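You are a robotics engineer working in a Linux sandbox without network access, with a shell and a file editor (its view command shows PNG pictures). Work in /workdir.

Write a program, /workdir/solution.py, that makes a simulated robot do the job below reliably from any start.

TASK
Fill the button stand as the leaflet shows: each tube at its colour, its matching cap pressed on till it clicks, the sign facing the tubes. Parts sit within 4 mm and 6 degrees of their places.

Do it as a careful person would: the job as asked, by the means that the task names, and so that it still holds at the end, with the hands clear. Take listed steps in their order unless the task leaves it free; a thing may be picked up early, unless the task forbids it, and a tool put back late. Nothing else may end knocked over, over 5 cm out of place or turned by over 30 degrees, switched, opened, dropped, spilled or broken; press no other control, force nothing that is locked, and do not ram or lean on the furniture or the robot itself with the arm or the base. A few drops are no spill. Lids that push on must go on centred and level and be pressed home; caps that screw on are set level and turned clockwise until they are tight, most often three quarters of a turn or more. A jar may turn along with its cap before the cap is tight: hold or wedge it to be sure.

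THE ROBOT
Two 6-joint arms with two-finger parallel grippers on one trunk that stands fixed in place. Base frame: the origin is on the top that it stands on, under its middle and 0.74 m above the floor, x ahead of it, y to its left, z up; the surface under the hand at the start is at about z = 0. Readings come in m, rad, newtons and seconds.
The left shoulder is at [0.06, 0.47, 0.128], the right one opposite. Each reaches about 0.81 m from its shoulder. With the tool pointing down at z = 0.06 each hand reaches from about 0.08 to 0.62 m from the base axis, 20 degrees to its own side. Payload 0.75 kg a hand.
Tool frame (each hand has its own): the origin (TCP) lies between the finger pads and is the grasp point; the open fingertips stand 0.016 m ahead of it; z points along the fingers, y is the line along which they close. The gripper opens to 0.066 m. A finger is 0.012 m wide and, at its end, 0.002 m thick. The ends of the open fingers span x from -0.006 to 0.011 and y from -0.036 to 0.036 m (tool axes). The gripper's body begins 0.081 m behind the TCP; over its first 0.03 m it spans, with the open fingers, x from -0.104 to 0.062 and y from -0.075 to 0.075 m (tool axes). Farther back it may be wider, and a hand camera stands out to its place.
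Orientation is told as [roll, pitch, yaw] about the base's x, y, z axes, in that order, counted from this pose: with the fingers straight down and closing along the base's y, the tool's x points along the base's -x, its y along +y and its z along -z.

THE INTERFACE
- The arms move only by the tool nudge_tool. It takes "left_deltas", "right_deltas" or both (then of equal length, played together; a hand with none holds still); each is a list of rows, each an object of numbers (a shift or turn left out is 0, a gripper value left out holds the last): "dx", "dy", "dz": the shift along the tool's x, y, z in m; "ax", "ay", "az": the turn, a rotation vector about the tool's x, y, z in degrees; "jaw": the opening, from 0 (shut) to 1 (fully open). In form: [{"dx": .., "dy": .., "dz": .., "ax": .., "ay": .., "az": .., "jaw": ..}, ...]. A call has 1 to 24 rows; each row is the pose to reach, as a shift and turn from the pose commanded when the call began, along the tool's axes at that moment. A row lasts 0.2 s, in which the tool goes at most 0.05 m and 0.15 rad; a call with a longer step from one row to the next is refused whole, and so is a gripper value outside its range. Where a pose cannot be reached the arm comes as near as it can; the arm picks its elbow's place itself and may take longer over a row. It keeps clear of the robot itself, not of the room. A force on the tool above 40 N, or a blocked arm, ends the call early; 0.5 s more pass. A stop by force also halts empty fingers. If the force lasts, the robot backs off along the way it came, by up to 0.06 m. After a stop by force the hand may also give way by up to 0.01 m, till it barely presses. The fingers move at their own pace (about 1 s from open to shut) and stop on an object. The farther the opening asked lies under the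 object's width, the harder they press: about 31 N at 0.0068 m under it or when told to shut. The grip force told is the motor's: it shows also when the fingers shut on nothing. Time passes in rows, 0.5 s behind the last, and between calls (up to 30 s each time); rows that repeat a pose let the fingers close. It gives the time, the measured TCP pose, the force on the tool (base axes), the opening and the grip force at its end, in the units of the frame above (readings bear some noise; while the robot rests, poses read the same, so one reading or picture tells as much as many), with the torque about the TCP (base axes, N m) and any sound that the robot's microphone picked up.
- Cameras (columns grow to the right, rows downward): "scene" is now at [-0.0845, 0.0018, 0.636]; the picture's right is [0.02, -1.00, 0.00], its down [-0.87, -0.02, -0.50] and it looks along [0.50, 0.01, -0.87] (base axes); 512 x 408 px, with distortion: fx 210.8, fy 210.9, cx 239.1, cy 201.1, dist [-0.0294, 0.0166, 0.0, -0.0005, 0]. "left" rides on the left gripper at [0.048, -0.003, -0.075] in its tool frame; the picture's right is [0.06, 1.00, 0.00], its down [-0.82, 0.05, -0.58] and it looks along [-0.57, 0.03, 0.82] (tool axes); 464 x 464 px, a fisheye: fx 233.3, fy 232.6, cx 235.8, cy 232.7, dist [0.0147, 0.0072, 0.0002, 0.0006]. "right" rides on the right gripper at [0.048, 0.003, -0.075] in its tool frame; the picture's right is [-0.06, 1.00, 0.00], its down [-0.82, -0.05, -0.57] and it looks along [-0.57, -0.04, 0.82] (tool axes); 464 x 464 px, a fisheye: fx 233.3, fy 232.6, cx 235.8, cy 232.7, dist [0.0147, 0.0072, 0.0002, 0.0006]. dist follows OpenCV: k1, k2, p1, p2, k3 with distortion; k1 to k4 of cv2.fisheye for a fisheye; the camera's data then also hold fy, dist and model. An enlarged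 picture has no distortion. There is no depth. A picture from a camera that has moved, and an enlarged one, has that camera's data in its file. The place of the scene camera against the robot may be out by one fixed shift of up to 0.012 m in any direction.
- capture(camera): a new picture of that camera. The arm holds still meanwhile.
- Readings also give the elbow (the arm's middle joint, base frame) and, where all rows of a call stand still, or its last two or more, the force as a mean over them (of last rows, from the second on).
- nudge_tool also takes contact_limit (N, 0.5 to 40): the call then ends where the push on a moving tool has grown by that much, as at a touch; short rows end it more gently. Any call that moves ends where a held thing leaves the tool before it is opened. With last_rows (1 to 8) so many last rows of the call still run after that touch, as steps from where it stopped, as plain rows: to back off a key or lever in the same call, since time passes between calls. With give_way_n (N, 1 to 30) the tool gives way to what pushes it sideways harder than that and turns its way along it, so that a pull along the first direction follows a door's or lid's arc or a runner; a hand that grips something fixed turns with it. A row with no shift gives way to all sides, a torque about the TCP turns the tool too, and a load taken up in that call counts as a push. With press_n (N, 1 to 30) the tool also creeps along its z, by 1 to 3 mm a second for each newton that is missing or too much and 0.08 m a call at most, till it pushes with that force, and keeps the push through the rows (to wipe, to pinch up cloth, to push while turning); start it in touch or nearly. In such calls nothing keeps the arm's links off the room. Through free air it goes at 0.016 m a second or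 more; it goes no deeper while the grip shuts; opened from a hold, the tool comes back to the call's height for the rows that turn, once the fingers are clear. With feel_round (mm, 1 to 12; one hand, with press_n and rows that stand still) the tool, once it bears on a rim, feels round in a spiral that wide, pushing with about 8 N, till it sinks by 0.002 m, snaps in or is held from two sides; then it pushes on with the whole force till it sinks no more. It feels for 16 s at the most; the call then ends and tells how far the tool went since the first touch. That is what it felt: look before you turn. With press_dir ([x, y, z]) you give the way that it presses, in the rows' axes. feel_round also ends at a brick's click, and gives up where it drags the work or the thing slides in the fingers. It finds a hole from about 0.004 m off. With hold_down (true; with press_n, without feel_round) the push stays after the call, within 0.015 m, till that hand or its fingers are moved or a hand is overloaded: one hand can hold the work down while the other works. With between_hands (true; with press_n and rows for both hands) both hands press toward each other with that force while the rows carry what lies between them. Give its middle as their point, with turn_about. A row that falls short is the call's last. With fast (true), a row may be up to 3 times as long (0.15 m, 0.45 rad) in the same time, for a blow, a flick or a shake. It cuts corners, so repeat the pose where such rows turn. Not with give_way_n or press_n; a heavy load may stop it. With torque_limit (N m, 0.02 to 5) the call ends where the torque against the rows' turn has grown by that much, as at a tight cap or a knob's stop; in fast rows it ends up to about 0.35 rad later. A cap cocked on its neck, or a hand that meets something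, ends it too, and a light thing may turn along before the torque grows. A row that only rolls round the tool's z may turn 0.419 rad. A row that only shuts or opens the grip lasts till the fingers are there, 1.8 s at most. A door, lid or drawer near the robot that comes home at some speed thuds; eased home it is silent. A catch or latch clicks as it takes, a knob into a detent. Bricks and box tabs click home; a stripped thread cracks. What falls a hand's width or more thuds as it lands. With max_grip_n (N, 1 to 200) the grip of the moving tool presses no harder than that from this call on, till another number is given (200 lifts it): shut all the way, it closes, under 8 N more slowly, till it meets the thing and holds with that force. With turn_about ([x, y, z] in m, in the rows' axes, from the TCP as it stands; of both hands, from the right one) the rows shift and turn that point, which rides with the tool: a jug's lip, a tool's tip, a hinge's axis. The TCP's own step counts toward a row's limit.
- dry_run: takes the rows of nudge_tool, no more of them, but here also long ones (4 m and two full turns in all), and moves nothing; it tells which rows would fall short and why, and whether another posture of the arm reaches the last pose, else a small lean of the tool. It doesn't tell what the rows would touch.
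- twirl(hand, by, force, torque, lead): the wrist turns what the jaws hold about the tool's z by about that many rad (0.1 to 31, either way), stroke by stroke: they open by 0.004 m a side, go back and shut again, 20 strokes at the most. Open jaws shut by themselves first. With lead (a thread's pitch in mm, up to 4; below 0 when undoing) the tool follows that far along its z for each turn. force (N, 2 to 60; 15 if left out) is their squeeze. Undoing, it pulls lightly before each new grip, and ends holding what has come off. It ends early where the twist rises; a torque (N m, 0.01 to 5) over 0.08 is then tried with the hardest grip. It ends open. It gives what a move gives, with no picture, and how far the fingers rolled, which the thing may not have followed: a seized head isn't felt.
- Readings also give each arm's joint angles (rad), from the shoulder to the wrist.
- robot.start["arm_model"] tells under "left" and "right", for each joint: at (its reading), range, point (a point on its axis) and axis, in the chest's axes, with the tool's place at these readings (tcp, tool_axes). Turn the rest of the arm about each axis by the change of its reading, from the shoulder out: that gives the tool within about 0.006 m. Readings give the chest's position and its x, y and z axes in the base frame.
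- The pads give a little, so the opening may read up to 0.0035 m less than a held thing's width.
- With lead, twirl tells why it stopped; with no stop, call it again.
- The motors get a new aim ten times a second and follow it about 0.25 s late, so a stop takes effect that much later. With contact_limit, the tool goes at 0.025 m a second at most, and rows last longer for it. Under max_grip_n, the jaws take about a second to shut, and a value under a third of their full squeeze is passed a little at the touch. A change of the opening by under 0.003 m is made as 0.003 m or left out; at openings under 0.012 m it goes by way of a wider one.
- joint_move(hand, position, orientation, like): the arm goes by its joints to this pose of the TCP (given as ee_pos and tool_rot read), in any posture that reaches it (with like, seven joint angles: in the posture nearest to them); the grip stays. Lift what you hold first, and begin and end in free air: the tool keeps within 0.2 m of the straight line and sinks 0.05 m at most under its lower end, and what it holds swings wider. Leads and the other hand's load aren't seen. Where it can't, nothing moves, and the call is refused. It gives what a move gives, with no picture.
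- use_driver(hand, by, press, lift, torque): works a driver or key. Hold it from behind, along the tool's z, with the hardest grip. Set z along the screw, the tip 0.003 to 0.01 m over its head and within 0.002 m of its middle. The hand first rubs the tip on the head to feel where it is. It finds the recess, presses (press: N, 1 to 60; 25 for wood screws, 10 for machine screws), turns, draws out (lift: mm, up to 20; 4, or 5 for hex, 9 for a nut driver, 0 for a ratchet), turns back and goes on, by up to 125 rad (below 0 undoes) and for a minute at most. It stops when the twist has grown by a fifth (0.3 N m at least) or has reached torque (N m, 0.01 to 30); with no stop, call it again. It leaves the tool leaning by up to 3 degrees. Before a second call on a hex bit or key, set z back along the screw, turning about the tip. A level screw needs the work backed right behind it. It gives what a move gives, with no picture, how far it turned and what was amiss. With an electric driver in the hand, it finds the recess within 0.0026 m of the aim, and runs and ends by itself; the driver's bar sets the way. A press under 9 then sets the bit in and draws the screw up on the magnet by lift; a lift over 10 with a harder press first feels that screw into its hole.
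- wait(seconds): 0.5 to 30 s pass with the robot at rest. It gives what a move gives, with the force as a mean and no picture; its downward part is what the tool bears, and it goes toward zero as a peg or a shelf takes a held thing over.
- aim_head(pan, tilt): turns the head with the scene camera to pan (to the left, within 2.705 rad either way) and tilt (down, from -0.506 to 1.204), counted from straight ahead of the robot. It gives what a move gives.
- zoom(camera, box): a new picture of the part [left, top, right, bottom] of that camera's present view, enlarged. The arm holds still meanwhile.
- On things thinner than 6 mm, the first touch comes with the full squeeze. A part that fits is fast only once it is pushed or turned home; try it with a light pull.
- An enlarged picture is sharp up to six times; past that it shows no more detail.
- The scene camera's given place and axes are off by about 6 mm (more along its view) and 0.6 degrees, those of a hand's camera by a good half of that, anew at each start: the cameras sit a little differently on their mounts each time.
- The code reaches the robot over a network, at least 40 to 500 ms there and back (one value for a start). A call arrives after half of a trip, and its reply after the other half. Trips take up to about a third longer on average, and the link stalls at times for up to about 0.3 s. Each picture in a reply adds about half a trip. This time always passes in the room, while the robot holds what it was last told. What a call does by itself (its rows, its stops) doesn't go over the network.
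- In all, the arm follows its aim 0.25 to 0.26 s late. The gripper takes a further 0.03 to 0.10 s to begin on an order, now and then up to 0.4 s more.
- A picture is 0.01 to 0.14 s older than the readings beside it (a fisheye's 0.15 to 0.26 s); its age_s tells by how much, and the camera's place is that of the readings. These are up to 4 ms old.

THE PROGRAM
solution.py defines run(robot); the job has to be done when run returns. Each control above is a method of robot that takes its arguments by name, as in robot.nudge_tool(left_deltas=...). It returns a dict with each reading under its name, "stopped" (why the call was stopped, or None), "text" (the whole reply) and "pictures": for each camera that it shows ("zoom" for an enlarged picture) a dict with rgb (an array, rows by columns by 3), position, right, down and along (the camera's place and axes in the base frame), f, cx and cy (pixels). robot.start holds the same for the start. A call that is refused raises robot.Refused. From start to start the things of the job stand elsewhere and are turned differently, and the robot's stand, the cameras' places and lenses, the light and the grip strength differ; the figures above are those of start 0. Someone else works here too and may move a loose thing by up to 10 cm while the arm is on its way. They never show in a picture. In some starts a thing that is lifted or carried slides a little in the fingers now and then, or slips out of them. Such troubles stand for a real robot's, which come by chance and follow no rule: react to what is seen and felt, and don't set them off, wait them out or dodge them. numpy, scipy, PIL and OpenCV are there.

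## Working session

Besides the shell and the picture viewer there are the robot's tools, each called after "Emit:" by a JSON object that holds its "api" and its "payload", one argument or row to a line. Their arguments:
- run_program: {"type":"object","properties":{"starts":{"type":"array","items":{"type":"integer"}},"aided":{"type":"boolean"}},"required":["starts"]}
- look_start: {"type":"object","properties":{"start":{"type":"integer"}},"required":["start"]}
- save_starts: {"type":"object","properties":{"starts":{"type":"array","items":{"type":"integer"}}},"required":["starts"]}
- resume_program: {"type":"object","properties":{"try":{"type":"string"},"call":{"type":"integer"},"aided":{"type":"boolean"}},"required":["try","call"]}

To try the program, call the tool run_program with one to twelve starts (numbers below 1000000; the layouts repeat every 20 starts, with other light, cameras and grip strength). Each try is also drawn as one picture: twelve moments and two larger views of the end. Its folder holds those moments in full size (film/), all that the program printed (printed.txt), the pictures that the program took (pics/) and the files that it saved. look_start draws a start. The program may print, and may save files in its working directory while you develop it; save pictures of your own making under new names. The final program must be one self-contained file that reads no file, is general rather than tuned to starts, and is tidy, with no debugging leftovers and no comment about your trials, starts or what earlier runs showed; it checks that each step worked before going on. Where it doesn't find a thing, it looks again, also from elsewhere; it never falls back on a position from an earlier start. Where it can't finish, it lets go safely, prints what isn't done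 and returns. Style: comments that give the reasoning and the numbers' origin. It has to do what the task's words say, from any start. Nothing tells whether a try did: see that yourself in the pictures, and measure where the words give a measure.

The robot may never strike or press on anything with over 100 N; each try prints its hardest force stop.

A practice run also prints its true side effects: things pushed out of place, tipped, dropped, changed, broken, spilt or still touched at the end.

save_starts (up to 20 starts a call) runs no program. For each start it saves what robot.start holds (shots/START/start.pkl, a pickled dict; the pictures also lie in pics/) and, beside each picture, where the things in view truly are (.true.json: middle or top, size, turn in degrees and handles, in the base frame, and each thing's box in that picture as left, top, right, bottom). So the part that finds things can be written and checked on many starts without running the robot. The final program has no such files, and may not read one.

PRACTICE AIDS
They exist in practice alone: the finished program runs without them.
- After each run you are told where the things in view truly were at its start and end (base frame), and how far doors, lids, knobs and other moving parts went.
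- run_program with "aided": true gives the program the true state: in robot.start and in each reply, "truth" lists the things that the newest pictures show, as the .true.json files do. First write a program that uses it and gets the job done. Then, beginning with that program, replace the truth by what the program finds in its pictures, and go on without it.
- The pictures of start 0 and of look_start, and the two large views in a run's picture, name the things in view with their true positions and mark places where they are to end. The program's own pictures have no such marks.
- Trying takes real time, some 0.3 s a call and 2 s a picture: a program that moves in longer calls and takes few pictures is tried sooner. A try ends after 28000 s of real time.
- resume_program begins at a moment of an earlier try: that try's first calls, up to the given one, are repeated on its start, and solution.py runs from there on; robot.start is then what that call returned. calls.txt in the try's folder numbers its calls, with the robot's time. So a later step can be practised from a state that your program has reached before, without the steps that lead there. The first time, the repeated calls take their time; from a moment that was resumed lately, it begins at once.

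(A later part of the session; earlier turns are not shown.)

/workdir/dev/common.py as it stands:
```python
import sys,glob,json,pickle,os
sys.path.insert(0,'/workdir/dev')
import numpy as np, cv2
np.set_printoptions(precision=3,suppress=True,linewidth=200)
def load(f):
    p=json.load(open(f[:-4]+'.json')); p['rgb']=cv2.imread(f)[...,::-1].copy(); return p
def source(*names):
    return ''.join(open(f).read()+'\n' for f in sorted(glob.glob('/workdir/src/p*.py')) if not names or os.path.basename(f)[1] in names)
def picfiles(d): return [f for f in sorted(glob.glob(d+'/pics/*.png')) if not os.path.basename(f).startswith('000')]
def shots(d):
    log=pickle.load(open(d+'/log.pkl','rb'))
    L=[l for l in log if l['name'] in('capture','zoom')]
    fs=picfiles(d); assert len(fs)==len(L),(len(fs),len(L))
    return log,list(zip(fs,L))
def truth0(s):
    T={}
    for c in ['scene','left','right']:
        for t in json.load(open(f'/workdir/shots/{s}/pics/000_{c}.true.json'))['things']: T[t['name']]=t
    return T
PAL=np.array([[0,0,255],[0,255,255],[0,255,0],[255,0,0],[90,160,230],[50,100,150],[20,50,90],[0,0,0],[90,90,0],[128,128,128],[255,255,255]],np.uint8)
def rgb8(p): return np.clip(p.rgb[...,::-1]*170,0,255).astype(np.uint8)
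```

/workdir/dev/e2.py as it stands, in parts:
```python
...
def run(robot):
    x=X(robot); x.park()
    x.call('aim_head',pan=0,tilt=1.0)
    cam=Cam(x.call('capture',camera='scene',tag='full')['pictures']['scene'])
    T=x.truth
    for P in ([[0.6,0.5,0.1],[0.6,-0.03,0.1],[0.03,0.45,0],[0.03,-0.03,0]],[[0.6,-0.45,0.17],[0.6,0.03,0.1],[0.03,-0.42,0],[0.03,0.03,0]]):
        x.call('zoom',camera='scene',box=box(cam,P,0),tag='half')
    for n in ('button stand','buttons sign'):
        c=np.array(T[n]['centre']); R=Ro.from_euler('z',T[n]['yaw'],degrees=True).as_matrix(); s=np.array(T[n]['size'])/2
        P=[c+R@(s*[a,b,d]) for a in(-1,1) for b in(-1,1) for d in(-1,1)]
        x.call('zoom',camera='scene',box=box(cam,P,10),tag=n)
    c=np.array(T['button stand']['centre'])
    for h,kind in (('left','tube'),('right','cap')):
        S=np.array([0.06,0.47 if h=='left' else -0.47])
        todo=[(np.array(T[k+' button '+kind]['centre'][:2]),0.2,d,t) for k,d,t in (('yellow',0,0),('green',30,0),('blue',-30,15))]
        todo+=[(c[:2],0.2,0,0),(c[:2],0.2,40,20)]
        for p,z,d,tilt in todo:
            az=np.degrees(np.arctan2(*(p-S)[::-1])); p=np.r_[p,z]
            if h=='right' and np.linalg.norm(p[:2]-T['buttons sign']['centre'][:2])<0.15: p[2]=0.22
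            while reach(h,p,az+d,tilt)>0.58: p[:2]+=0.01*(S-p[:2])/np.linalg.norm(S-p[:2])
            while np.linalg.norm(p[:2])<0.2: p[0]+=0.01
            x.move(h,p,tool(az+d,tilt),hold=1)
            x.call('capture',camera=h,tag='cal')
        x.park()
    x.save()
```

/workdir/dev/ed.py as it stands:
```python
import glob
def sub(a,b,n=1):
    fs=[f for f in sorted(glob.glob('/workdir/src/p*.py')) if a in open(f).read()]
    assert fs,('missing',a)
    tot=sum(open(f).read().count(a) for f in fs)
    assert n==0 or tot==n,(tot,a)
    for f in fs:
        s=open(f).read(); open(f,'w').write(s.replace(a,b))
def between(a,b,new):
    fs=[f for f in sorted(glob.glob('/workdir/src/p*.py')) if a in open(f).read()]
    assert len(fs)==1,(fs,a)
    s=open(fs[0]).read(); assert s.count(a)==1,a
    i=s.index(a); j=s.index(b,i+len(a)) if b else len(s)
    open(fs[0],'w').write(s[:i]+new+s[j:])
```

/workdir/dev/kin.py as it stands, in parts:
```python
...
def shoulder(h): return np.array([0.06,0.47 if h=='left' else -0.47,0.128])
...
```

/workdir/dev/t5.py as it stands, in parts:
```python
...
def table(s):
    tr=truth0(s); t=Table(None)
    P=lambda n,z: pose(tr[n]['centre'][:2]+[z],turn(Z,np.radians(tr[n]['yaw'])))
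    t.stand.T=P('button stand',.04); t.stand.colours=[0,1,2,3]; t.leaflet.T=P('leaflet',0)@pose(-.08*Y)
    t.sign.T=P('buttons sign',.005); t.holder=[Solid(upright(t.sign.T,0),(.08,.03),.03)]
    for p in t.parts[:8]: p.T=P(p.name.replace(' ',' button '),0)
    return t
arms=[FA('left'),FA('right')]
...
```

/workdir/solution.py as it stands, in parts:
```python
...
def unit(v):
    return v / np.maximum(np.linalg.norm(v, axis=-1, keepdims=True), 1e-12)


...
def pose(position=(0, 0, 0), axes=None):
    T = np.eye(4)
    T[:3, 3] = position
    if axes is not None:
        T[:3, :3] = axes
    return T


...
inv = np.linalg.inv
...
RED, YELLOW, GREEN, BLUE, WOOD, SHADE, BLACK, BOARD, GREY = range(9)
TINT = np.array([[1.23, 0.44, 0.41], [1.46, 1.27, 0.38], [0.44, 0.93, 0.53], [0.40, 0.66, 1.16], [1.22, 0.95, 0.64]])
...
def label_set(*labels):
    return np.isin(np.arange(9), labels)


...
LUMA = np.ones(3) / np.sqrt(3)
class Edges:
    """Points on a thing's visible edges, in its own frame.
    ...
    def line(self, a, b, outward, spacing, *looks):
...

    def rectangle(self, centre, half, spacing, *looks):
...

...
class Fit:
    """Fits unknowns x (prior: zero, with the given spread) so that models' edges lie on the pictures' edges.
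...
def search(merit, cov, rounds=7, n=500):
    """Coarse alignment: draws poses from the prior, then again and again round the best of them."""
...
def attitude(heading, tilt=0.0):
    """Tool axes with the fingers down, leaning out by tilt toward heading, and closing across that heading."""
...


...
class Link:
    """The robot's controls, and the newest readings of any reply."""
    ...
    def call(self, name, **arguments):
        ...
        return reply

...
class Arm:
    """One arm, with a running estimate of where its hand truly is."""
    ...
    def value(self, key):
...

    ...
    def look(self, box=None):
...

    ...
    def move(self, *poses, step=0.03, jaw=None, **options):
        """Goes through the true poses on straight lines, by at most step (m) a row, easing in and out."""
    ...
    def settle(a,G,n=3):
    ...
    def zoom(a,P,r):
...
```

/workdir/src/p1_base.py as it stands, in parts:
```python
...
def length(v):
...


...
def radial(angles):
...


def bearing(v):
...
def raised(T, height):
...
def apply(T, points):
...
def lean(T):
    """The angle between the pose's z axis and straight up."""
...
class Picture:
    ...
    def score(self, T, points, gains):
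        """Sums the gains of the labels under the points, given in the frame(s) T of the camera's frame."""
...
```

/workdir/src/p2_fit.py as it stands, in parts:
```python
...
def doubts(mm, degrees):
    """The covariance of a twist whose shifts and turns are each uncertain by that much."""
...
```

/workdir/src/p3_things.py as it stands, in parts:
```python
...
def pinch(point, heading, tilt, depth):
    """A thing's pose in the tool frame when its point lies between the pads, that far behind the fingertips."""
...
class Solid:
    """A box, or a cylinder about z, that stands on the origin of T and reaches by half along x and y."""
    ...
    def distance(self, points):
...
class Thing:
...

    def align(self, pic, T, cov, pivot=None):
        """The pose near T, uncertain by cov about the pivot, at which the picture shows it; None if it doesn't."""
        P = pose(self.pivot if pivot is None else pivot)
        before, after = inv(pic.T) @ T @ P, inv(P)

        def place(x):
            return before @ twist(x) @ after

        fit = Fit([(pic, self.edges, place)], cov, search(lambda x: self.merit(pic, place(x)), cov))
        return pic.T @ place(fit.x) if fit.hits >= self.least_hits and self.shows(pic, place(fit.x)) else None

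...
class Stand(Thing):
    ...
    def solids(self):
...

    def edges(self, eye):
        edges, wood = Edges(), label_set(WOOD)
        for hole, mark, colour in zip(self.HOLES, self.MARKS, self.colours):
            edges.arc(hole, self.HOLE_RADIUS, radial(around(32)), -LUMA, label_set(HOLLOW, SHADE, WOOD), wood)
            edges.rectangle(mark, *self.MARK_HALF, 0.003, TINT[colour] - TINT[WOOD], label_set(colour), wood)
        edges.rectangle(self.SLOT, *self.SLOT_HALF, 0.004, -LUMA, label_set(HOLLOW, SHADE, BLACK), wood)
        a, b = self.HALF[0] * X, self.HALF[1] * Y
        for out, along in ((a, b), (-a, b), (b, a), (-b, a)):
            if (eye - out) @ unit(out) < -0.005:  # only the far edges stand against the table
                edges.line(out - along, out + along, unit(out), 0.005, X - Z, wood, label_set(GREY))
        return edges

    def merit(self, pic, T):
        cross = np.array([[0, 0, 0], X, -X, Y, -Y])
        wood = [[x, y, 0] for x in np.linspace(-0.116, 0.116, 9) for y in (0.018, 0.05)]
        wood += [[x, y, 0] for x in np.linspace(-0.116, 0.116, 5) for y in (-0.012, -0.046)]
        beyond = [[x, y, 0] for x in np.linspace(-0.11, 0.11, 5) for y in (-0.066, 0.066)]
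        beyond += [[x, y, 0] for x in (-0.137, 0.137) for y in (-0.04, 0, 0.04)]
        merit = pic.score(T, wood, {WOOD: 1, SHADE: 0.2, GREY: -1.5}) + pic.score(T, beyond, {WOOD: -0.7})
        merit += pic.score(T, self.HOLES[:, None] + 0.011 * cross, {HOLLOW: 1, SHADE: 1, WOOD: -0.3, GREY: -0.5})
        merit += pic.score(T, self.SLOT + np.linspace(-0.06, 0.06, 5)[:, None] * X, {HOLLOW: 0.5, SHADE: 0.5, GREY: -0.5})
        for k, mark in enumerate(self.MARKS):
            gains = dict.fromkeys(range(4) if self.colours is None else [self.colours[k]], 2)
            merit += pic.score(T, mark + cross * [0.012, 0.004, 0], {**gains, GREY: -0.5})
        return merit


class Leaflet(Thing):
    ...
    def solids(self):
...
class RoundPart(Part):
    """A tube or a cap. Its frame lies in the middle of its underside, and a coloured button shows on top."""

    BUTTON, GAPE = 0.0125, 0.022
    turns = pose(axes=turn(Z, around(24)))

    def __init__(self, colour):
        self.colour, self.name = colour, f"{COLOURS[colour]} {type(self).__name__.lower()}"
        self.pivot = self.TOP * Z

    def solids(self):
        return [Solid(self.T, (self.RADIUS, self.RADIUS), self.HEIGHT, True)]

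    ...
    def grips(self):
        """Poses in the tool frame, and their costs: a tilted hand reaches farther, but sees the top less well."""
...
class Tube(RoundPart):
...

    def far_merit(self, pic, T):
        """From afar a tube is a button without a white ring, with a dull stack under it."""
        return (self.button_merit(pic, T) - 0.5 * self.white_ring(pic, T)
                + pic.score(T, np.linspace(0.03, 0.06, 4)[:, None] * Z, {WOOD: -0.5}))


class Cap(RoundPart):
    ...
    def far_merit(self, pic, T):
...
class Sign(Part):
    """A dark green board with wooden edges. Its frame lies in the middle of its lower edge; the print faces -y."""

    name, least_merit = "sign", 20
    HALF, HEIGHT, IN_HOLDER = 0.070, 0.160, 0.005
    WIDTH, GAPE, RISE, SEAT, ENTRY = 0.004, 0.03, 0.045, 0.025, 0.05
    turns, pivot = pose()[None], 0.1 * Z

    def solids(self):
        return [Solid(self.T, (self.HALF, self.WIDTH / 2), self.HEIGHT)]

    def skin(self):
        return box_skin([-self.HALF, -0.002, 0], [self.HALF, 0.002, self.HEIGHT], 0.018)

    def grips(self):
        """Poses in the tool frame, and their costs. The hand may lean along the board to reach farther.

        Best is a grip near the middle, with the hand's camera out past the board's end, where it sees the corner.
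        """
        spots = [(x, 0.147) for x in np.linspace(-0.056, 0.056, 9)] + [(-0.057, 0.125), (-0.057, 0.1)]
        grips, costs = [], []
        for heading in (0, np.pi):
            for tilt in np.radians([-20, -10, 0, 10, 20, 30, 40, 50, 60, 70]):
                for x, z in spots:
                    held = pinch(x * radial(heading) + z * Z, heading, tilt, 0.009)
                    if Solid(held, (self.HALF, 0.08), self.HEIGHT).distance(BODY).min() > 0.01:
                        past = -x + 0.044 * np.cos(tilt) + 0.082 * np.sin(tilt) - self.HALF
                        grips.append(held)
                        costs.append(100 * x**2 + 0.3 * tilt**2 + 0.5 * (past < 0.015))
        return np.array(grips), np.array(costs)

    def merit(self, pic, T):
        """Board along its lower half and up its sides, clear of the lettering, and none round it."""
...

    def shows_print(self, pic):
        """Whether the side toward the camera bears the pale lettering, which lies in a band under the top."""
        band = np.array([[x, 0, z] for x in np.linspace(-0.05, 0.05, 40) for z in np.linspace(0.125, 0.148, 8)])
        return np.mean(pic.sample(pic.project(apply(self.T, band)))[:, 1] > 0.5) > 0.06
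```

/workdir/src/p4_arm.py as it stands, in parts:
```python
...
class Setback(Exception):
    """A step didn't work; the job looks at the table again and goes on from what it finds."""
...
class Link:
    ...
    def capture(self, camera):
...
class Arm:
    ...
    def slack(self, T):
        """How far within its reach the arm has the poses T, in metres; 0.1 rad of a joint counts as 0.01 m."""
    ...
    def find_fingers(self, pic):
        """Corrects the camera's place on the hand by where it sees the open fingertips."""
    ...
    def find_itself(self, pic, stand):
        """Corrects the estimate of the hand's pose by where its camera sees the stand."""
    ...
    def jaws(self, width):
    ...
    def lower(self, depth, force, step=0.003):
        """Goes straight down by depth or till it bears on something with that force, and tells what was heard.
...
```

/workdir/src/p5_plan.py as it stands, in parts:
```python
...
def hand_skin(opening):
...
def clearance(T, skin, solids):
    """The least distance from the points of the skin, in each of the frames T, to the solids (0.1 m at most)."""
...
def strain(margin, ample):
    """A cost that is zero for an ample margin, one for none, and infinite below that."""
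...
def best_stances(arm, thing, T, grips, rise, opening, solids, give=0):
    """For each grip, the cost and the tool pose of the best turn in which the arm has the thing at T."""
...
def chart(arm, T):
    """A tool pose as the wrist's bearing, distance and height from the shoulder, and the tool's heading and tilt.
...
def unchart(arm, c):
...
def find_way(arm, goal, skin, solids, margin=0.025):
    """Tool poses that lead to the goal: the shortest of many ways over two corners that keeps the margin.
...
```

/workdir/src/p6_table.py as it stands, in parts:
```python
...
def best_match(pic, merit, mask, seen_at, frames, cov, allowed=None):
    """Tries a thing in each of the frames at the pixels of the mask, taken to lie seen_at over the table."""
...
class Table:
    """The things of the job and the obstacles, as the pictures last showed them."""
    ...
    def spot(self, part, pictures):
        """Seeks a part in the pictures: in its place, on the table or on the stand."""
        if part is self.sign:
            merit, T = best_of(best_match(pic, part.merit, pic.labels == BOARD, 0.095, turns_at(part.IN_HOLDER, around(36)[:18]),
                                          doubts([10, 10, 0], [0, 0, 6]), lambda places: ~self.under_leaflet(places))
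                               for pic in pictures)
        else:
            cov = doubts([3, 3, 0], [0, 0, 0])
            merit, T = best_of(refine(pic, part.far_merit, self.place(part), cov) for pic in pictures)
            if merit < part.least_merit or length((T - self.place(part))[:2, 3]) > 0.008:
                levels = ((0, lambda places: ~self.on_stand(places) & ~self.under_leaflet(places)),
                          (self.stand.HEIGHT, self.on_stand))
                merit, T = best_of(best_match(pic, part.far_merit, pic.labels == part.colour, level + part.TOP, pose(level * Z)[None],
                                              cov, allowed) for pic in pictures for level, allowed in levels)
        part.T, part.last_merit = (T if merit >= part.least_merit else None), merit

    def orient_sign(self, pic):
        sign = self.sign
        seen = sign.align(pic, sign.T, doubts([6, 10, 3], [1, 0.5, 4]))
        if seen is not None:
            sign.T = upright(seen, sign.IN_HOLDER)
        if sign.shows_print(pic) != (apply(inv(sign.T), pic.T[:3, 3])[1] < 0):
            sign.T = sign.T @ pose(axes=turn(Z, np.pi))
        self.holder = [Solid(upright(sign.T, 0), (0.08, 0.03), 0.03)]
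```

```bash
cd /workdir/dev; cat > t6.py <<'E'
from t5 import *
for s in range(20):
    t=table(s); o=f'{s:2}'
    for p in t.parts[:8]: p.T=t.place(p)
    p=t.sign; G,c=p.grips(); so=t.solids(p); zz=apply(inv(G),PAD+.007*Z)[:,2]
    pk=[best_stances(a,p,p.T,G,p.RISE,p.WIDTH+p.GAPE,so)[0] for a in arms]
    pt=[best_stances(a,p,t.place(p),G,p.ENTRY,p.WIDTH+.008,so)[0] for a in arms]
    for zmin in (.14,.12,0):
        tot=np.array(pk)+pt+c+np.where(zz<zmin,np.inf,0); i,k=np.unravel_index(tot.argmin(),tot.shape)
        H=inv(G[k]); tilt=np.degrees(np.arcsin(H[:3,2]@np.cross(H[:3,1],Z)))
        if np.isfinite(tot.min()): o+=f' | {"LR"[i]}{tot.min():.1f} t{tilt:3.0f} u{apply(H,PAD+.007*Z)@np.cross(H[:3,1],Z)*1e3:4.0f} z{zz[k]*1e3:.0f} slack {arms[i].slack(raised(t.place(p)@H,p.ENTRY))*1e3:3.0f} {arms[i].slack(raised(p.T@H,p.RISE))*1e3:3.0f}'
        else: o+=' | none'+' '*28
    print(o)
E
python3 t6.py
```

```text
 0 | R0.3 t 10 u -28 z147 slack  45  40 | R0.3 t 10 u -28 z147 slack  45  40 | R0.3 t 10 u -28 z147 slack  45  40
 1 | R0.5 t 40 u   0 z147 slack  32  98 | R0.5 t 40 u   0 z147 slack  32  98 | R0.5 t 40 u   0 z147 slack  32  98
 2 | none                             | none                             | none                            
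 3 | L2.0 t 70 u -56 z147 slack  84   0 | L1.8 t 70 u -57 z125 slack  86   6 | L1.8 t 70 u -57 z125 slack  86   6
 4 | R0.2 t 30 u -14 z147 slack  56  60 | R0.2 t 30 u -14 z147 slack  56  60 | R0.2 t 30 u -14 z147 slack  56  60
 5 | R2.0 t 40 u   0 z147 slack   5   4 | R2.0 t 40 u   0 z147 slack   5   4 | R1.6 t 30 u -57 z100 slack  29   6
 6 | R1.1 t 70 u -14 z147 slack  24  57 | R1.1 t 70 u -14 z147 slack  24  57 | R1.1 t 70 u -14 z147 slack  24  57
 7 | R1.3 t 20 u -28 z147 slack  12  18 | R1.1 t 10 u -57 z125 slack  15  38 | R0.8 t 10 u -57 z100 slack  26  44
 8 | R1.5 t 70 u -14 z147 slack  11  32 | R1.5 t 70 u -14 z147 slack  11  32 | R1.5 t 70 u -14 z147 slack  11  32
 9 | R0.4 t 20 u -28 z147 slack  38  33 | R0.4 t 20 u -28 z147 slack  38  33 | R0.4 t 20 u -28 z147 slack  38  33
10 | R0.2 t 10 u -28 z147 slack  58  60 | R0.2 t 10 u -28 z147 slack  58  60 | R0.2 t 10 u -28 z147 slack  58  60
11 | R0.1 t 10 u -28 z147 slack  63  63 | R0.1 t 10 u -28 z147 slack  63  63 | R0.1 t 10 u -28 z147 slack  63  63
12 | R0.4 t 40 u -14 z147 slack  44  65 | R0.4 t 40 u -14 z147 slack  44  65 | R0.4 t 40 u -14 z147 slack  44  65
13 | R1.2 t 20 u -28 z147 slack  42   2 | R1.0 t-10 u -57 z125 slack  35  15 | R0.8 t  0 u -57 z100 slack  53  22
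14 | none                             | none                             | none                            
15 | L0.5 t 50 u -14 z147 slack  76  40 | L0.5 t 50 u -14 z147 slack  76  40 | L0.5 t 50 u -14 z147 slack  76  40
16 | R0.6 t 40 u   0 z147 slack  33  34 | R0.6 t 40 u   0 z147 slack  33  34 | R0.6 t 40 u   0 z147 slack  33  34
17 | R0.3 t 30 u -14 z147 slack  90  37 | R0.3 t 30 u -14 z147 slack  90  37 | R0.3 t 30 u -14 z147 slack  90  37
18 | R0.7 t 60 u -14 z147 slack  55  32 | R0.7 t 60 u -14 z147 slack  55  32 | R0.7 t 60 u -14 z147 slack  55  32
19 | R0.2 t 10 u -28 z147 slack  67  53 | R0.2 t 10 u -28 z147 slack  67  53 | R0.2 t 10 u -28 z147 slack  67  53
```

```bash
cd /workdir/dev; python3 - <<'E'
from ed import *
between('''        spots = [(x, 0.147)''','''    def merit''','''        grips, costs = [], []
        for heading in (0, np.pi):
            for tilt in np.radians([-10, 0, 10, 20, 30, 40, 50, 60, 70]):
                for x in np.linspace(-0.056, 0.028, 7):
                    held = pinch(x * radial(heading) + 0.147 * Z, heading, tilt, 0.009)
                    past = -x + 0.044 * np.cos(tilt) + 0.082 * np.sin(tilt) - self.HALF
                    if past > 0.012 and Solid(held, (self.HALF, 0.08), self.HEIGHT).distance(BODY).min() > 0.01:
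                        grips.append(held)
                        costs.append(100 * x**2 + 0.3 * tilt**2 + strain(past, 0.035))
        return np.array(grips), np.array(costs)

''')
sub('''        """Poses in the tool frame, and their costs. The hand may lean along the board to reach farther.

        Best is a grip near the middle, with the hand's camera out past the board's end, where it sees the corner.
''','''        """Poses in the tool frame, and their costs. The hand may lean along the board to reach farther.

        It grips the top edge, best near the middle, with its camera out past one end, to see that lower corner.
''')
between('''    def edges(self, eye):
        edges, board = Edges(), label_set(BOARD)''','''    def shows_print''','''    def edges(self, eye):
        """The outline of the green face that is toward the eye, and of the wooden edges that are."""
        edges, wood, middle = Edges(), label_set(WOOD, SHADE), self.HEIGHT / 2 * Z
        a, b, thick = self.HALF * X, self.HEIGHT / 2 * Z, self.WIDTH / 2 * Y
        facing = np.sign(eye[1]) if abs(eye[1]) > 0.012 else 0
        if facing:
            edges.rectangle(middle + facing * thick, a, b, 0.004, -LUMA, label_set(BOARD), ~label_set(BOARD, BLACK))
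        for out, along in ((a, b), (-a, b), (b, a), (-b, a)):
            if (eye - middle - out) @ out > 0:
                for side in {-1, 1} - {facing}:
                    edges.line(middle + out + side * thick - along, middle + out + side * thick + along, side * Y,
                               0.003, TINT[WOOD] - 0.75, wood)
                for end in (-along, along):
                    if (eye - middle - end) @ end < 0:
                        edges.line(middle + out + end - thick, middle + out + end + thick, unit(end), 0.0008, OUTLINE, wood)
        return edges

    def merit(self, pic, T):
        """A hand that is to grip it sees it edge on, as a wooden strip."""
        top = np.linspace(-0.068, 0.068, 18)[:, None] * X + self.HEIGHT * Z
        end = np.sign(inv(T[0])[0, 3]) * self.HALF * X + np.linspace(0.003, 0.157, 18)[:, None] * Z
        strip, wood = np.concatenate([top, end]), {WOOD: 1, SHADE: 1}
        return pic.score(T, strip, wood) - 0.25 * sum(pic.score(T, strip + y * Y, wood) for y in (-0.008, -0.004, 0.004, 0.008))

''')
sub('''    def merit(self, pic, T):
        """Board along''','''    def far_merit(self, pic, T):
        """Board along''')
sub('best_match(pic, part.merit, pic.labels == BOARD','best_match(pic, part.far_merit, pic.labels == BOARD')
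sub('''    def align(self, pic, T, cov, pivot=None):''','''    def align(self, pic, T, cov, pivot=None, merit=None):''')
sub('''        fit = Fit([(pic, self.edges, place)], cov, search(lambda x: self.merit(pic, place(x)), cov))
''','''        fit = Fit([(pic, self.edges, place)], cov, search(lambda x: (merit or self.merit)(pic, place(x)), cov))
''')
sub('doubts([6, 10, 3], [1, 0.5, 4]))','doubts([6, 10, 3], [1, 0.5, 4]), merit=sign.far_merit)')
E
cd ..; cat > src/p7_job.py <<'E'

# ---------------------------------------------------------------- the job

class Job:
    def __init__(self, robot):
        self.link = Link(robot)
        self.arms = [Arm(self.link, "left"), Arm(self.link, "right")]
        self.table = Table(self.link)

    def run(self):
        self.link.call("aim_head", pan=0, tilt=1.0)
        for part in self.table.parts:
            for _ in range(8):
                try:
                    self.work_on(part)
                except Setback as why:
                    print(f"{part.name}: {why}")
                if part.done:
                    break
        for arm in self.arms:
            self.park(arm)
        print("Not done:", [part.name for part in self.table.parts if not part.done])

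    def work_on(self, part):
        self.survey()
        arm = next((arm for arm in self.arms if arm.load is part), None)
        if arm is None:
            if part.T is None:
                raise Setback("it doesn't show")
            arm, tool = self.choose_grip(part)
            self.fetch(arm, part, tool)
        self.deliver(arm, part)

    def survey(self):
        for arm in self.arms:
            self.park(arm)
        self.table.survey([arm.load for arm in self.arms])

    # ------------------------------------------------ getting about

    def travel(self, arm, goal, jaw=None):
        skin = hand_skin(max(arm.value("opening"), jaw or 0))
        if arm.load is not None:
            skin = np.concatenate([skin, apply(arm.held, arm.load.skin())])
        arm.move(*find_way(arm, goal, skin, [TABLE, *self.table.solids(arm.load)]), jaw=jaw)

    def park(self, arm):
        """Puts the hand high in front of its shoulder, out of the scene camera's way."""
        tilt = 0 if arm.load is None else chart(arm, arm.tool)[4]
        goal = unchart(arm, np.array([[-0.13 * np.sign(arm.shoulder[1]), 0.22, 0.34, 0, tilt]]))[0]
        if length((arm.tool - goal)[:3, 3]) > 0.04:
            self.travel(arm, goal)

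    def vantage(self, arm, point, swing, tilt, jaw=None):
        """Brings the hand to where its camera looks down on the point from about 0.25 m."""
        way = bearing(point - arm.shoulder)
        tools = np.array([pose(point * [1, 1, 0] - back * radial(way) + height * Z, attitude(way + swing, tilt))
                          for back in np.arange(0.03, 0.25, 0.03) for height in (0.2, 0.24)])
        able = (arm.slack(tools) > 0.015) & (clearance(tools, hand_skin(OPEN), self.table.solids()) > 0.035)
        if not able.any():
            raise Setback(f"the {arm.name} hand has nowhere to look from")
        self.travel(arm, tools[able.argmax()], jaw)
        return arm.look()

    def calibrate(self, arm):
        """Finds the camera's place on the hand, then the arm's errors from sights of the stand in several poses."""
        stand, fingers_found = self.table.stand, False
        for swing, tilt in ((0, 0.1), (0.7, 0.3), (-0.6, 0.2)):
            pic = self.vantage(arm, stand.T[:3, 3], swing, tilt, OPEN)
            fingers_found = fingers_found or arm.find_fingers(pic)
            if fingers_found or swing < 0:
                arm.find_itself(pic, stand)
        arm.calibrated = True

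    # ------------------------------------------------ taking things

    def placings(self, arm, part, grips, give=0):
        """For each grip, the cost and the tool pose of putting the part in its place with this arm."""
        table = self.table
        solids = table.solids(part, table.tubes[part.colour]) if isinstance(part, Cap) else table.solids(part)
        return best_stances(arm, part, table.place(part), grips, part.ENTRY, part.WIDTH + 0.01, solids, give)

    def choose_grip(self, part):
        """The arm and tool pose to take the part with: one that can also put it in, if there is any."""
        grips, costs = part.grips()
        options = []
        for arm in self.arms:
            picks, tools = best_stances(arm, part, part.T, grips, part.RISE, part.WIDTH + part.GAPE, self.table.solids(part))
            total = costs + picks + np.minimum(self.placings(arm, part, grips)[0], 5)
            options.append((total.min(), arm, tools[total.argmin()]))
        cost, arm, tool = min(options, key=lambda option: option[0])
        if not np.isfinite(cost):
            raise Setback("neither hand can get at it")
        return arm, tool

    def fetch(self, arm, part, tool):
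        """Takes the part by the tool pose, as corrected by the hand's own sight of it, and lifts it."""
        if not arm.calibrated:
            self.calibrate(arm)
        held, expected = inv(tool) @ part.T, part.T
        self.travel(arm, raised(tool, part.RISE), part.WIDTH + part.GAPE)
        for _ in range(4):
            seen = part.align(arm.look(), part.T, doubts([6, 6, 2.5], [0.5, 0.5, part.TURN_DOUBT]))
            if seen is None or length((seen - expected)[:3, 3]) > 0.025:
                raise Setback("it isn't where it was")
            part.T, tool = seen, seen @ inv(held)
            if length((arm.tool - tool)[:2, 3]) < 0.0015:
                break
            arm.settle(raised(tool, part.RISE), PAD, 0.001)
        arm.lower(arm.tool[2, 3] - tool[2, 3], 6, 0.005)
        # The fingers close only on what the camera sees between them: it may have been moved at the last moment.
        seen = part.align(arm.look(), part.T, doubts([2.5, 2.5, 2], [0.5, 0.5, part.TURN_DOUBT]))
        if seen is None or np.any(np.abs(apply(inv(arm.tool) @ seen @ inv(held), PAD) - PAD) > [0.005, 0.006, 0.005]):
            arm.move(raised(arm.tool, part.RISE))
            raise Setback("it isn't between the fingers")
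        arm.held = inv(arm.tool) @ seen
        arm.jaws(0)
        if not part.least_opening < arm.value("opening") < part.WIDTH + 0.003:
            self.let_go(arm, part)
            raise Setback("the fingers didn't close on it")
        arm.load, part.T = part, None
        arm.held = pose(-arm.held[1, 3] * Y) @ arm.held  # the jaws centre what they close on
        arm.move(raised(arm.tool, part.RISE + 0.008), step=0.01)

    def see_load(self, arm, pic):
        """Measures how the load sits in the fingers. It can slide and pivot only in the plane of the pads."""
        part, grip = arm.load, inv(arm.held) @ pose(PAD)
        axes = np.kron(np.eye(2), grip[:3, :3])
        for leeway in (1, 3):
            cov = axes @ doubts([2.5 * leeway, 1, 3 * leeway], [0.8, 1.5 * leeway, 0.8]) @ axes.T
            seen = part.align(pic, arm.tool @ arm.held, cov, grip[:3, 3])
            if seen is not None:
                arm.held = inv(arm.tool) @ seen
                return
        print(f"{part.name}: not seen in the fingers")

    def let_go(self, arm, part):
        """Opens a little, so as to clear the neighbours, and rises."""
        arm.load = None
        arm.jaws(min(OPEN, max(part.WIDTH, arm.value("opening")) + 0.011))
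        arm.move(raised(arm.tool, part.RISE), step=0.008)

    # ------------------------------------------------ putting things in

    def deliver(self, arm, part):
        costs, tools = self.placings(arm, part, arm.held[None], 0.005)
        if not np.isfinite(costs[0]):
            return self.pass_on(arm, part)
        self.travel(arm, raised(tools[0], part.ENTRY))
        {Tube: self.put_tube, Cap: self.put_cap, Sign: self.put_sign}[type(part)](arm, part, tools[0] @ arm.held)

    def sight(self, arm):
        """One picture tells where the hand is against the stand, and where its load is."""
        pic = arm.look()
        arm.find_itself(pic, self.table.stand)
        self.see_load(arm, pic)
        return pic

    def hover(self, arm, T, point=np.zeros(3), tolerance=0.0009):
        """Brings the load to the pose T, till the camera shows its point right over where that belongs."""
        for _ in range(4):
            arm.settle(T @ inv(arm.held), apply(arm.held, point), 0.0007)
            self.sight(arm)
            if length((apply(arm.tool @ arm.held, point) - apply(T, point))[:2]) < tolerance:
                break

    def height_over(self, arm, T):
        return (arm.tool @ arm.held - T)[2, 3]

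    def put_tube(self, arm, tube, place):
        for _ in range(3):
            self.sight(arm)
            self.hover(arm, raised(place, tube.SEAT + 0.01))
            arm.lower(self.height_over(arm, place) + 0.012, 5)
            if self.height_over(arm, place) < 0.008:
                tube.T = place
                self.let_go(arm, tube)
                return self.check(arm, tube, place)
            print(f"{tube.name}: it met the hole's rim")
            arm.move(raised(arm.tool, 0.04), step=0.008)
        raise Setback("it doesn't go into its hole")

    def check(self, arm, part, place):
        """A part counts as done once the hand, which has let go of it, sees it in its place."""
        pic = arm.look()
        arm.find_itself(pic, self.table.stand)
        seen = part.align(pic, place, doubts([2.5, 2.5, 2.5], [1.5, 1.5, 0]))
        if seen is None or length((seen - place)[:3, 3]) > 0.004 or lean(seen) > np.radians(5):
            raise Setback("it isn't seen in its place")
        part.T, part.done = seen, True

    def put_cap(self, arm, cap, place):
        tube = self.table.tubes[cap.colour]
        for _ in range(3):
            seen = tube.align(self.sight(arm), self.table.place(tube), doubts([2, 2, 0.7], [1, 1, 0]))
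            if seen is None:
                raise Setback("its tube doesn't show")
            aim = pose([*apply(seen, tube.HEIGHT * Z)[:2], place[2, 3]], place[:3, :3])
            self.hover(arm, raised(aim, cap.SEAT + 0.009))
            arm.lower(self.height_over(arm, aim) + 0.012, 4)
            if self.height_over(arm, aim) < 0.007:
                clicked = self.press(arm)
                cap.T = aim
                self.let_go(arm, cap)
                if not clicked:
                    raise Setback("it didn't click")
                return self.check(arm, cap, aim)
            print(f"{cap.name}: it met the tube's rim")
            arm.move(raised(aim, cap.ENTRY) @ inv(arm.held), step=0.008)
        raise Setback("it doesn't go onto its tube")

    def press(self, arm):
        """Presses down, harder each time, till a click is heard. A stop on force also takes the push off again."""
        return any("snap" in arm.lower(0.06, force) for force in (9, 12, 15))

    def pass_on(self, arm, part):
        """Sets the part down on a free spot of the table that suits the other arm."""
        if isinstance(part, Sign):
            raise Setback("no hand-over yet")
        other, (grips, grip_costs) = self.other(arm), part.grips()
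        solids = self.table.solids(part)
        spots = pose([[x, y, 0] for x in np.arange(0.12, 0.45, 0.03) for y in np.arange(-0.24, 0.25, 0.03)])
        room = np.minimum(clearance(spots, part.skin(), solids), 0.06) + 0.2 * np.minimum(
            0, 0.52 - np.maximum(*(length(spots[:, :2, 3] - a.shoulder[:2]) for a in self.arms)))
        onward = grip_costs + self.placings(other, part, grips)[0]
        options = []
        for k in np.argsort(-room)[:12]:
            here, tools = best_stances(arm, part, spots[k], arm.held[None], part.RISE, part.WIDTH + 0.01, solids)
            there, _ = best_stances(other, part, spots[k], grips, part.RISE, part.WIDTH + part.GAPE, solids)
            options.append((here[0] + np.min(there + onward) + 3 * strain(room[k] - 0.01, 0.05), tools[0]))
        cost, tool = min(options, key=lambda option: option[0])
        if not np.isfinite(cost):
            raise Setback("there is no spot that both hands can use")
        spot = tool @ arm.held
        self.travel(arm, raised(tool, part.RISE))
        self.see_load(arm, arm.look())
        arm.settle(raised(spot, 0.02) @ inv(arm.held), PAD, 0.003)
        arm.lower(0.04, 4)
        part.T = spot
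        self.let_go(arm, part)

    def other(self, arm):
        return self.arms[1 - self.arms.index(arm)]

    def put_sign(self, arm, sign, place):
        pic = self.sight(arm)
        self.link.zoom(arm.name, pic, apply(arm.tool @ arm.held, sign.skin()))
        self.hover(arm, raised(place, sign.SEAT + 0.01))
        self.link.zoom(arm.name, arm.look(), apply(arm.tool @ arm.held, sign.skin()))
        self.link.zoom("scene", self.link.capture("scene"), apply(arm.tool @ arm.held, 1.3 * sign.skin()))
        arm.lower(0.06, 4)
        print("sign at", self.height_over(arm, place))
        arm.look()
        self.let_go(arm, sign)
        sign.T, sign.done = place, True
        arm.look()


def run(robot):
    Job(robot).run()
E
cd dev; python3 - <<'E'
from ed import *
sub('    BUTTON, GAPE = 0.0125, 0.022\n','    BUTTON, GAPE, TURN_DOUBT = 0.0125, 0.022, 0\n')
sub('WIDTH, GAPE, RISE, SEAT, ENTRY = 0.004, 0.03, 0.045, 0.025, 0.05','WIDTH, GAPE, RISE, SEAT, ENTRY, TURN_DOUBT = 0.004, 0.03, 0.045, 0.025, 0.05, 2')
E
cat > rec.py <<'E'


# ======== development recorder (not part of the final program)
import pickle as _pk, traceback as _tb, sys as _sys
_LOG=[]; _NOTES=[]
def _where():
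    return '>'.join(f.name for f in _tb.extract_stack() if f.name in vars(Job) and f.name not in('run','work_on') or f.name in('settle','lower','jaws'))
_call0=Link.call
def _call(self,name,**kw):
    r=_call0(self,name,**kw)
    e=dict(n=len(_LOG)+1,name=name,where=_where(),kw={k:(v if 'deltas' not in k else (len(v),v[-1])) for k,v in kw.items()},stopped=r['stopped'],text=r['text'],truth=r.get('truth'),
           state={k:v for k,v in self.state.items() if k.startswith(('left_','right_','clock'))},notes=[])
    j=_JOB[0]
    if hasattr(j,'table'):
        e['arms']={a.name:dict(tool=a.tool,mount=a.mount.copy(),held=a.held,load=a.load and a.load.name) for a in j.arms}; e['stand']=j.table.stand.T
    _LOG.append(e)
    return r
Link.call=_call
def note(*a):
    if _LOG: _LOG[-1]['notes'].append(a)
_fit0=Fit.__init__
def _fit(self,views,cov,start,*a):
    _fit0(self,views,cov,start,*a)
    pic,ed,place=views[0]
    note('fit',dict(thing=getattr(getattr(ed,'__self__',None),'name','fingers'),x=self.x,start=start,hits=self.hits,share=self.share,C=place(self.x),C0=place(0*self.x),T=pic.T@place(self.x),white=pic.white,cov=cov))
Fit.__init__=_fit
_print=print
def print(*a):
    note('print',' '.join(map(str,a))); _print('[%d]'%len(_LOG),*a)
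_JOB=[None]
_init0=Job.__init__
def _init(self,robot):
    _JOB[0]=self; _init0(self,robot)
Job.__init__=_init
_run0=run
def run(robot):
    try: _run0(robot)
    finally: _pk.dump(_LOG,open('log.pkl','wb'))
E
cat > ../build.sh <<'E'
#!/bin/sh
cd /workdir; cat src/p*.py > solution.py; for f in "$@"; do cat dev/$f.py >> solution.py; done; python3 -m py_compile solution.py; wc -l solution.py
E
chmod +x ../build.sh; ../build.sh rec; cd ..; git add -A >/dev/null; git commit -qm "first full pipeline"
```

```text
1398 solution.py
bash: git: command not found
bash: git: command not found
```

Emit:
{"api": "run_program", "payload": {
  "starts": [1],
  "aided": true
}}

```text
start 1: the program ran to its end; ended at 1062 s after 636 calls; force stops 0; side effects: bt blue cap is still touched; picture: runs/008_start1/film.png
truly, at the start (base frame, m): button stand middle [0.278, 0.047, 0.02], turned 171.0 degrees; red button tube middle [0.405, 0.305, 0.045], turned -159.0 degrees; yellow button tube middle [0.324, 0.302, 0.045], turned -139.0 degrees; green button tube middle [0.19, 0.182, 0.045], turned -180.0 degrees; blue button tube middle [0.361, 0.232, 0.045], turned -19.0 degrees; buttons sign middle [0.346, -0.249, 0.085], turned -93.0 degrees; red button cap middle [0.28, -0.124, 0.01], turned -35.0 degrees; yellow button cap middle [0.096, -0.189, 0.01], turned -132.0 degrees; green button cap middle [0.232, -0.207, 0.01], turned 127.0 degrees; blue button cap middle [0.234, -0.318, 0.01], turned 19.0 degrees; leaflet middle [0.563, 0.043, 0.133], turned -94.0 degrees; sign holder middle [0.346, -0.249, 0.015], turned -93.0 degrees
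truly, at the end (base frame, m): button stand middle [0.278, 0.047, 0.02], turned 171.0 degrees; red button tube middle [0.311, 0.351, 0.017], turned 178.0 degrees; yellow button tube middle [0.308, 0.055, 0.059], turned -166.0 degrees; green button tube middle [0.251, 0.063, 0.059], turned -172.0 degrees; blue button tube middle [0.323, 0.43, 0.218], turned 12.0 degrees; buttons sign middle [0.346, -0.249, 0.085], turned -93.0 degrees; red button cap middle [0.307, 0.311, 0.019], turned -3.0 degrees; yellow button cap middle [0.308, 0.055, 0.1], turned -130.0 degrees; green button cap middle [0.251, 0.063, 0.1], turned 149.0 degrees; blue button cap middle [0.321, 0.43, 0.259], turned 10.0 degrees; purple sieve middle [0.335, 0.608, 0.012], turned 35.0 degrees; sign holder middle [0.346, -0.249, 0.015], turned -93.0 degrees; orange sieve middle [0.21, 0.608, 0.012], turned -65.0 degrees; green sieve middle [0.335, 0.738, 0.012], turned -15.0 degrees; catch pan middle [0.21, 0.738, 0.012], turned -90.0 degrees; bead funnel middle [0.445, 0.76, 0.035], turned -90.0 degrees
[61] yellow tube: it met the hole's rim
[94] green tube: not seen in the fingers
[158] red cap: it didn't click
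[175] red cap: its tube doesn't show
[183] red cap: its tube doesn't show
[191] red cap: its tube doesn't show
[199] red cap: its tube doesn't show
[207] red cap: its tube doesn't show
[215] red cap: its tube doesn't show
[223] red cap: its tube doesn't show
[257] yellow cap: it didn't click
[274] yellow cap: it isn't between the fingers
[301] yellow cap: it didn't click
[386] blue cap: it didn't click
[416] blue cap: it didn't click
[433] blue cap: its tube doesn't show
[441] blue cap: its tube doesn't show
[449] blue cap: its tube doesn't show
[457] blue cap: its tube doesn't show
[465] blue cap: its tube doesn't show
[473] blue cap: its tube doesn't show
[494] sign: it isn't between the fingers
[515] sign: it isn't between the fingers
[534] sign: it isn't between the fingers
[554] sign: it isn't between the fingers
[573] sign: it isn't between the fingers
[594] sign: it isn't between the fingers
[615] sign: it isn't between the fingers
[635] sign: it isn't between the fingers
[636] Not done: ['red cap', 'blue cap', 'sign']
```

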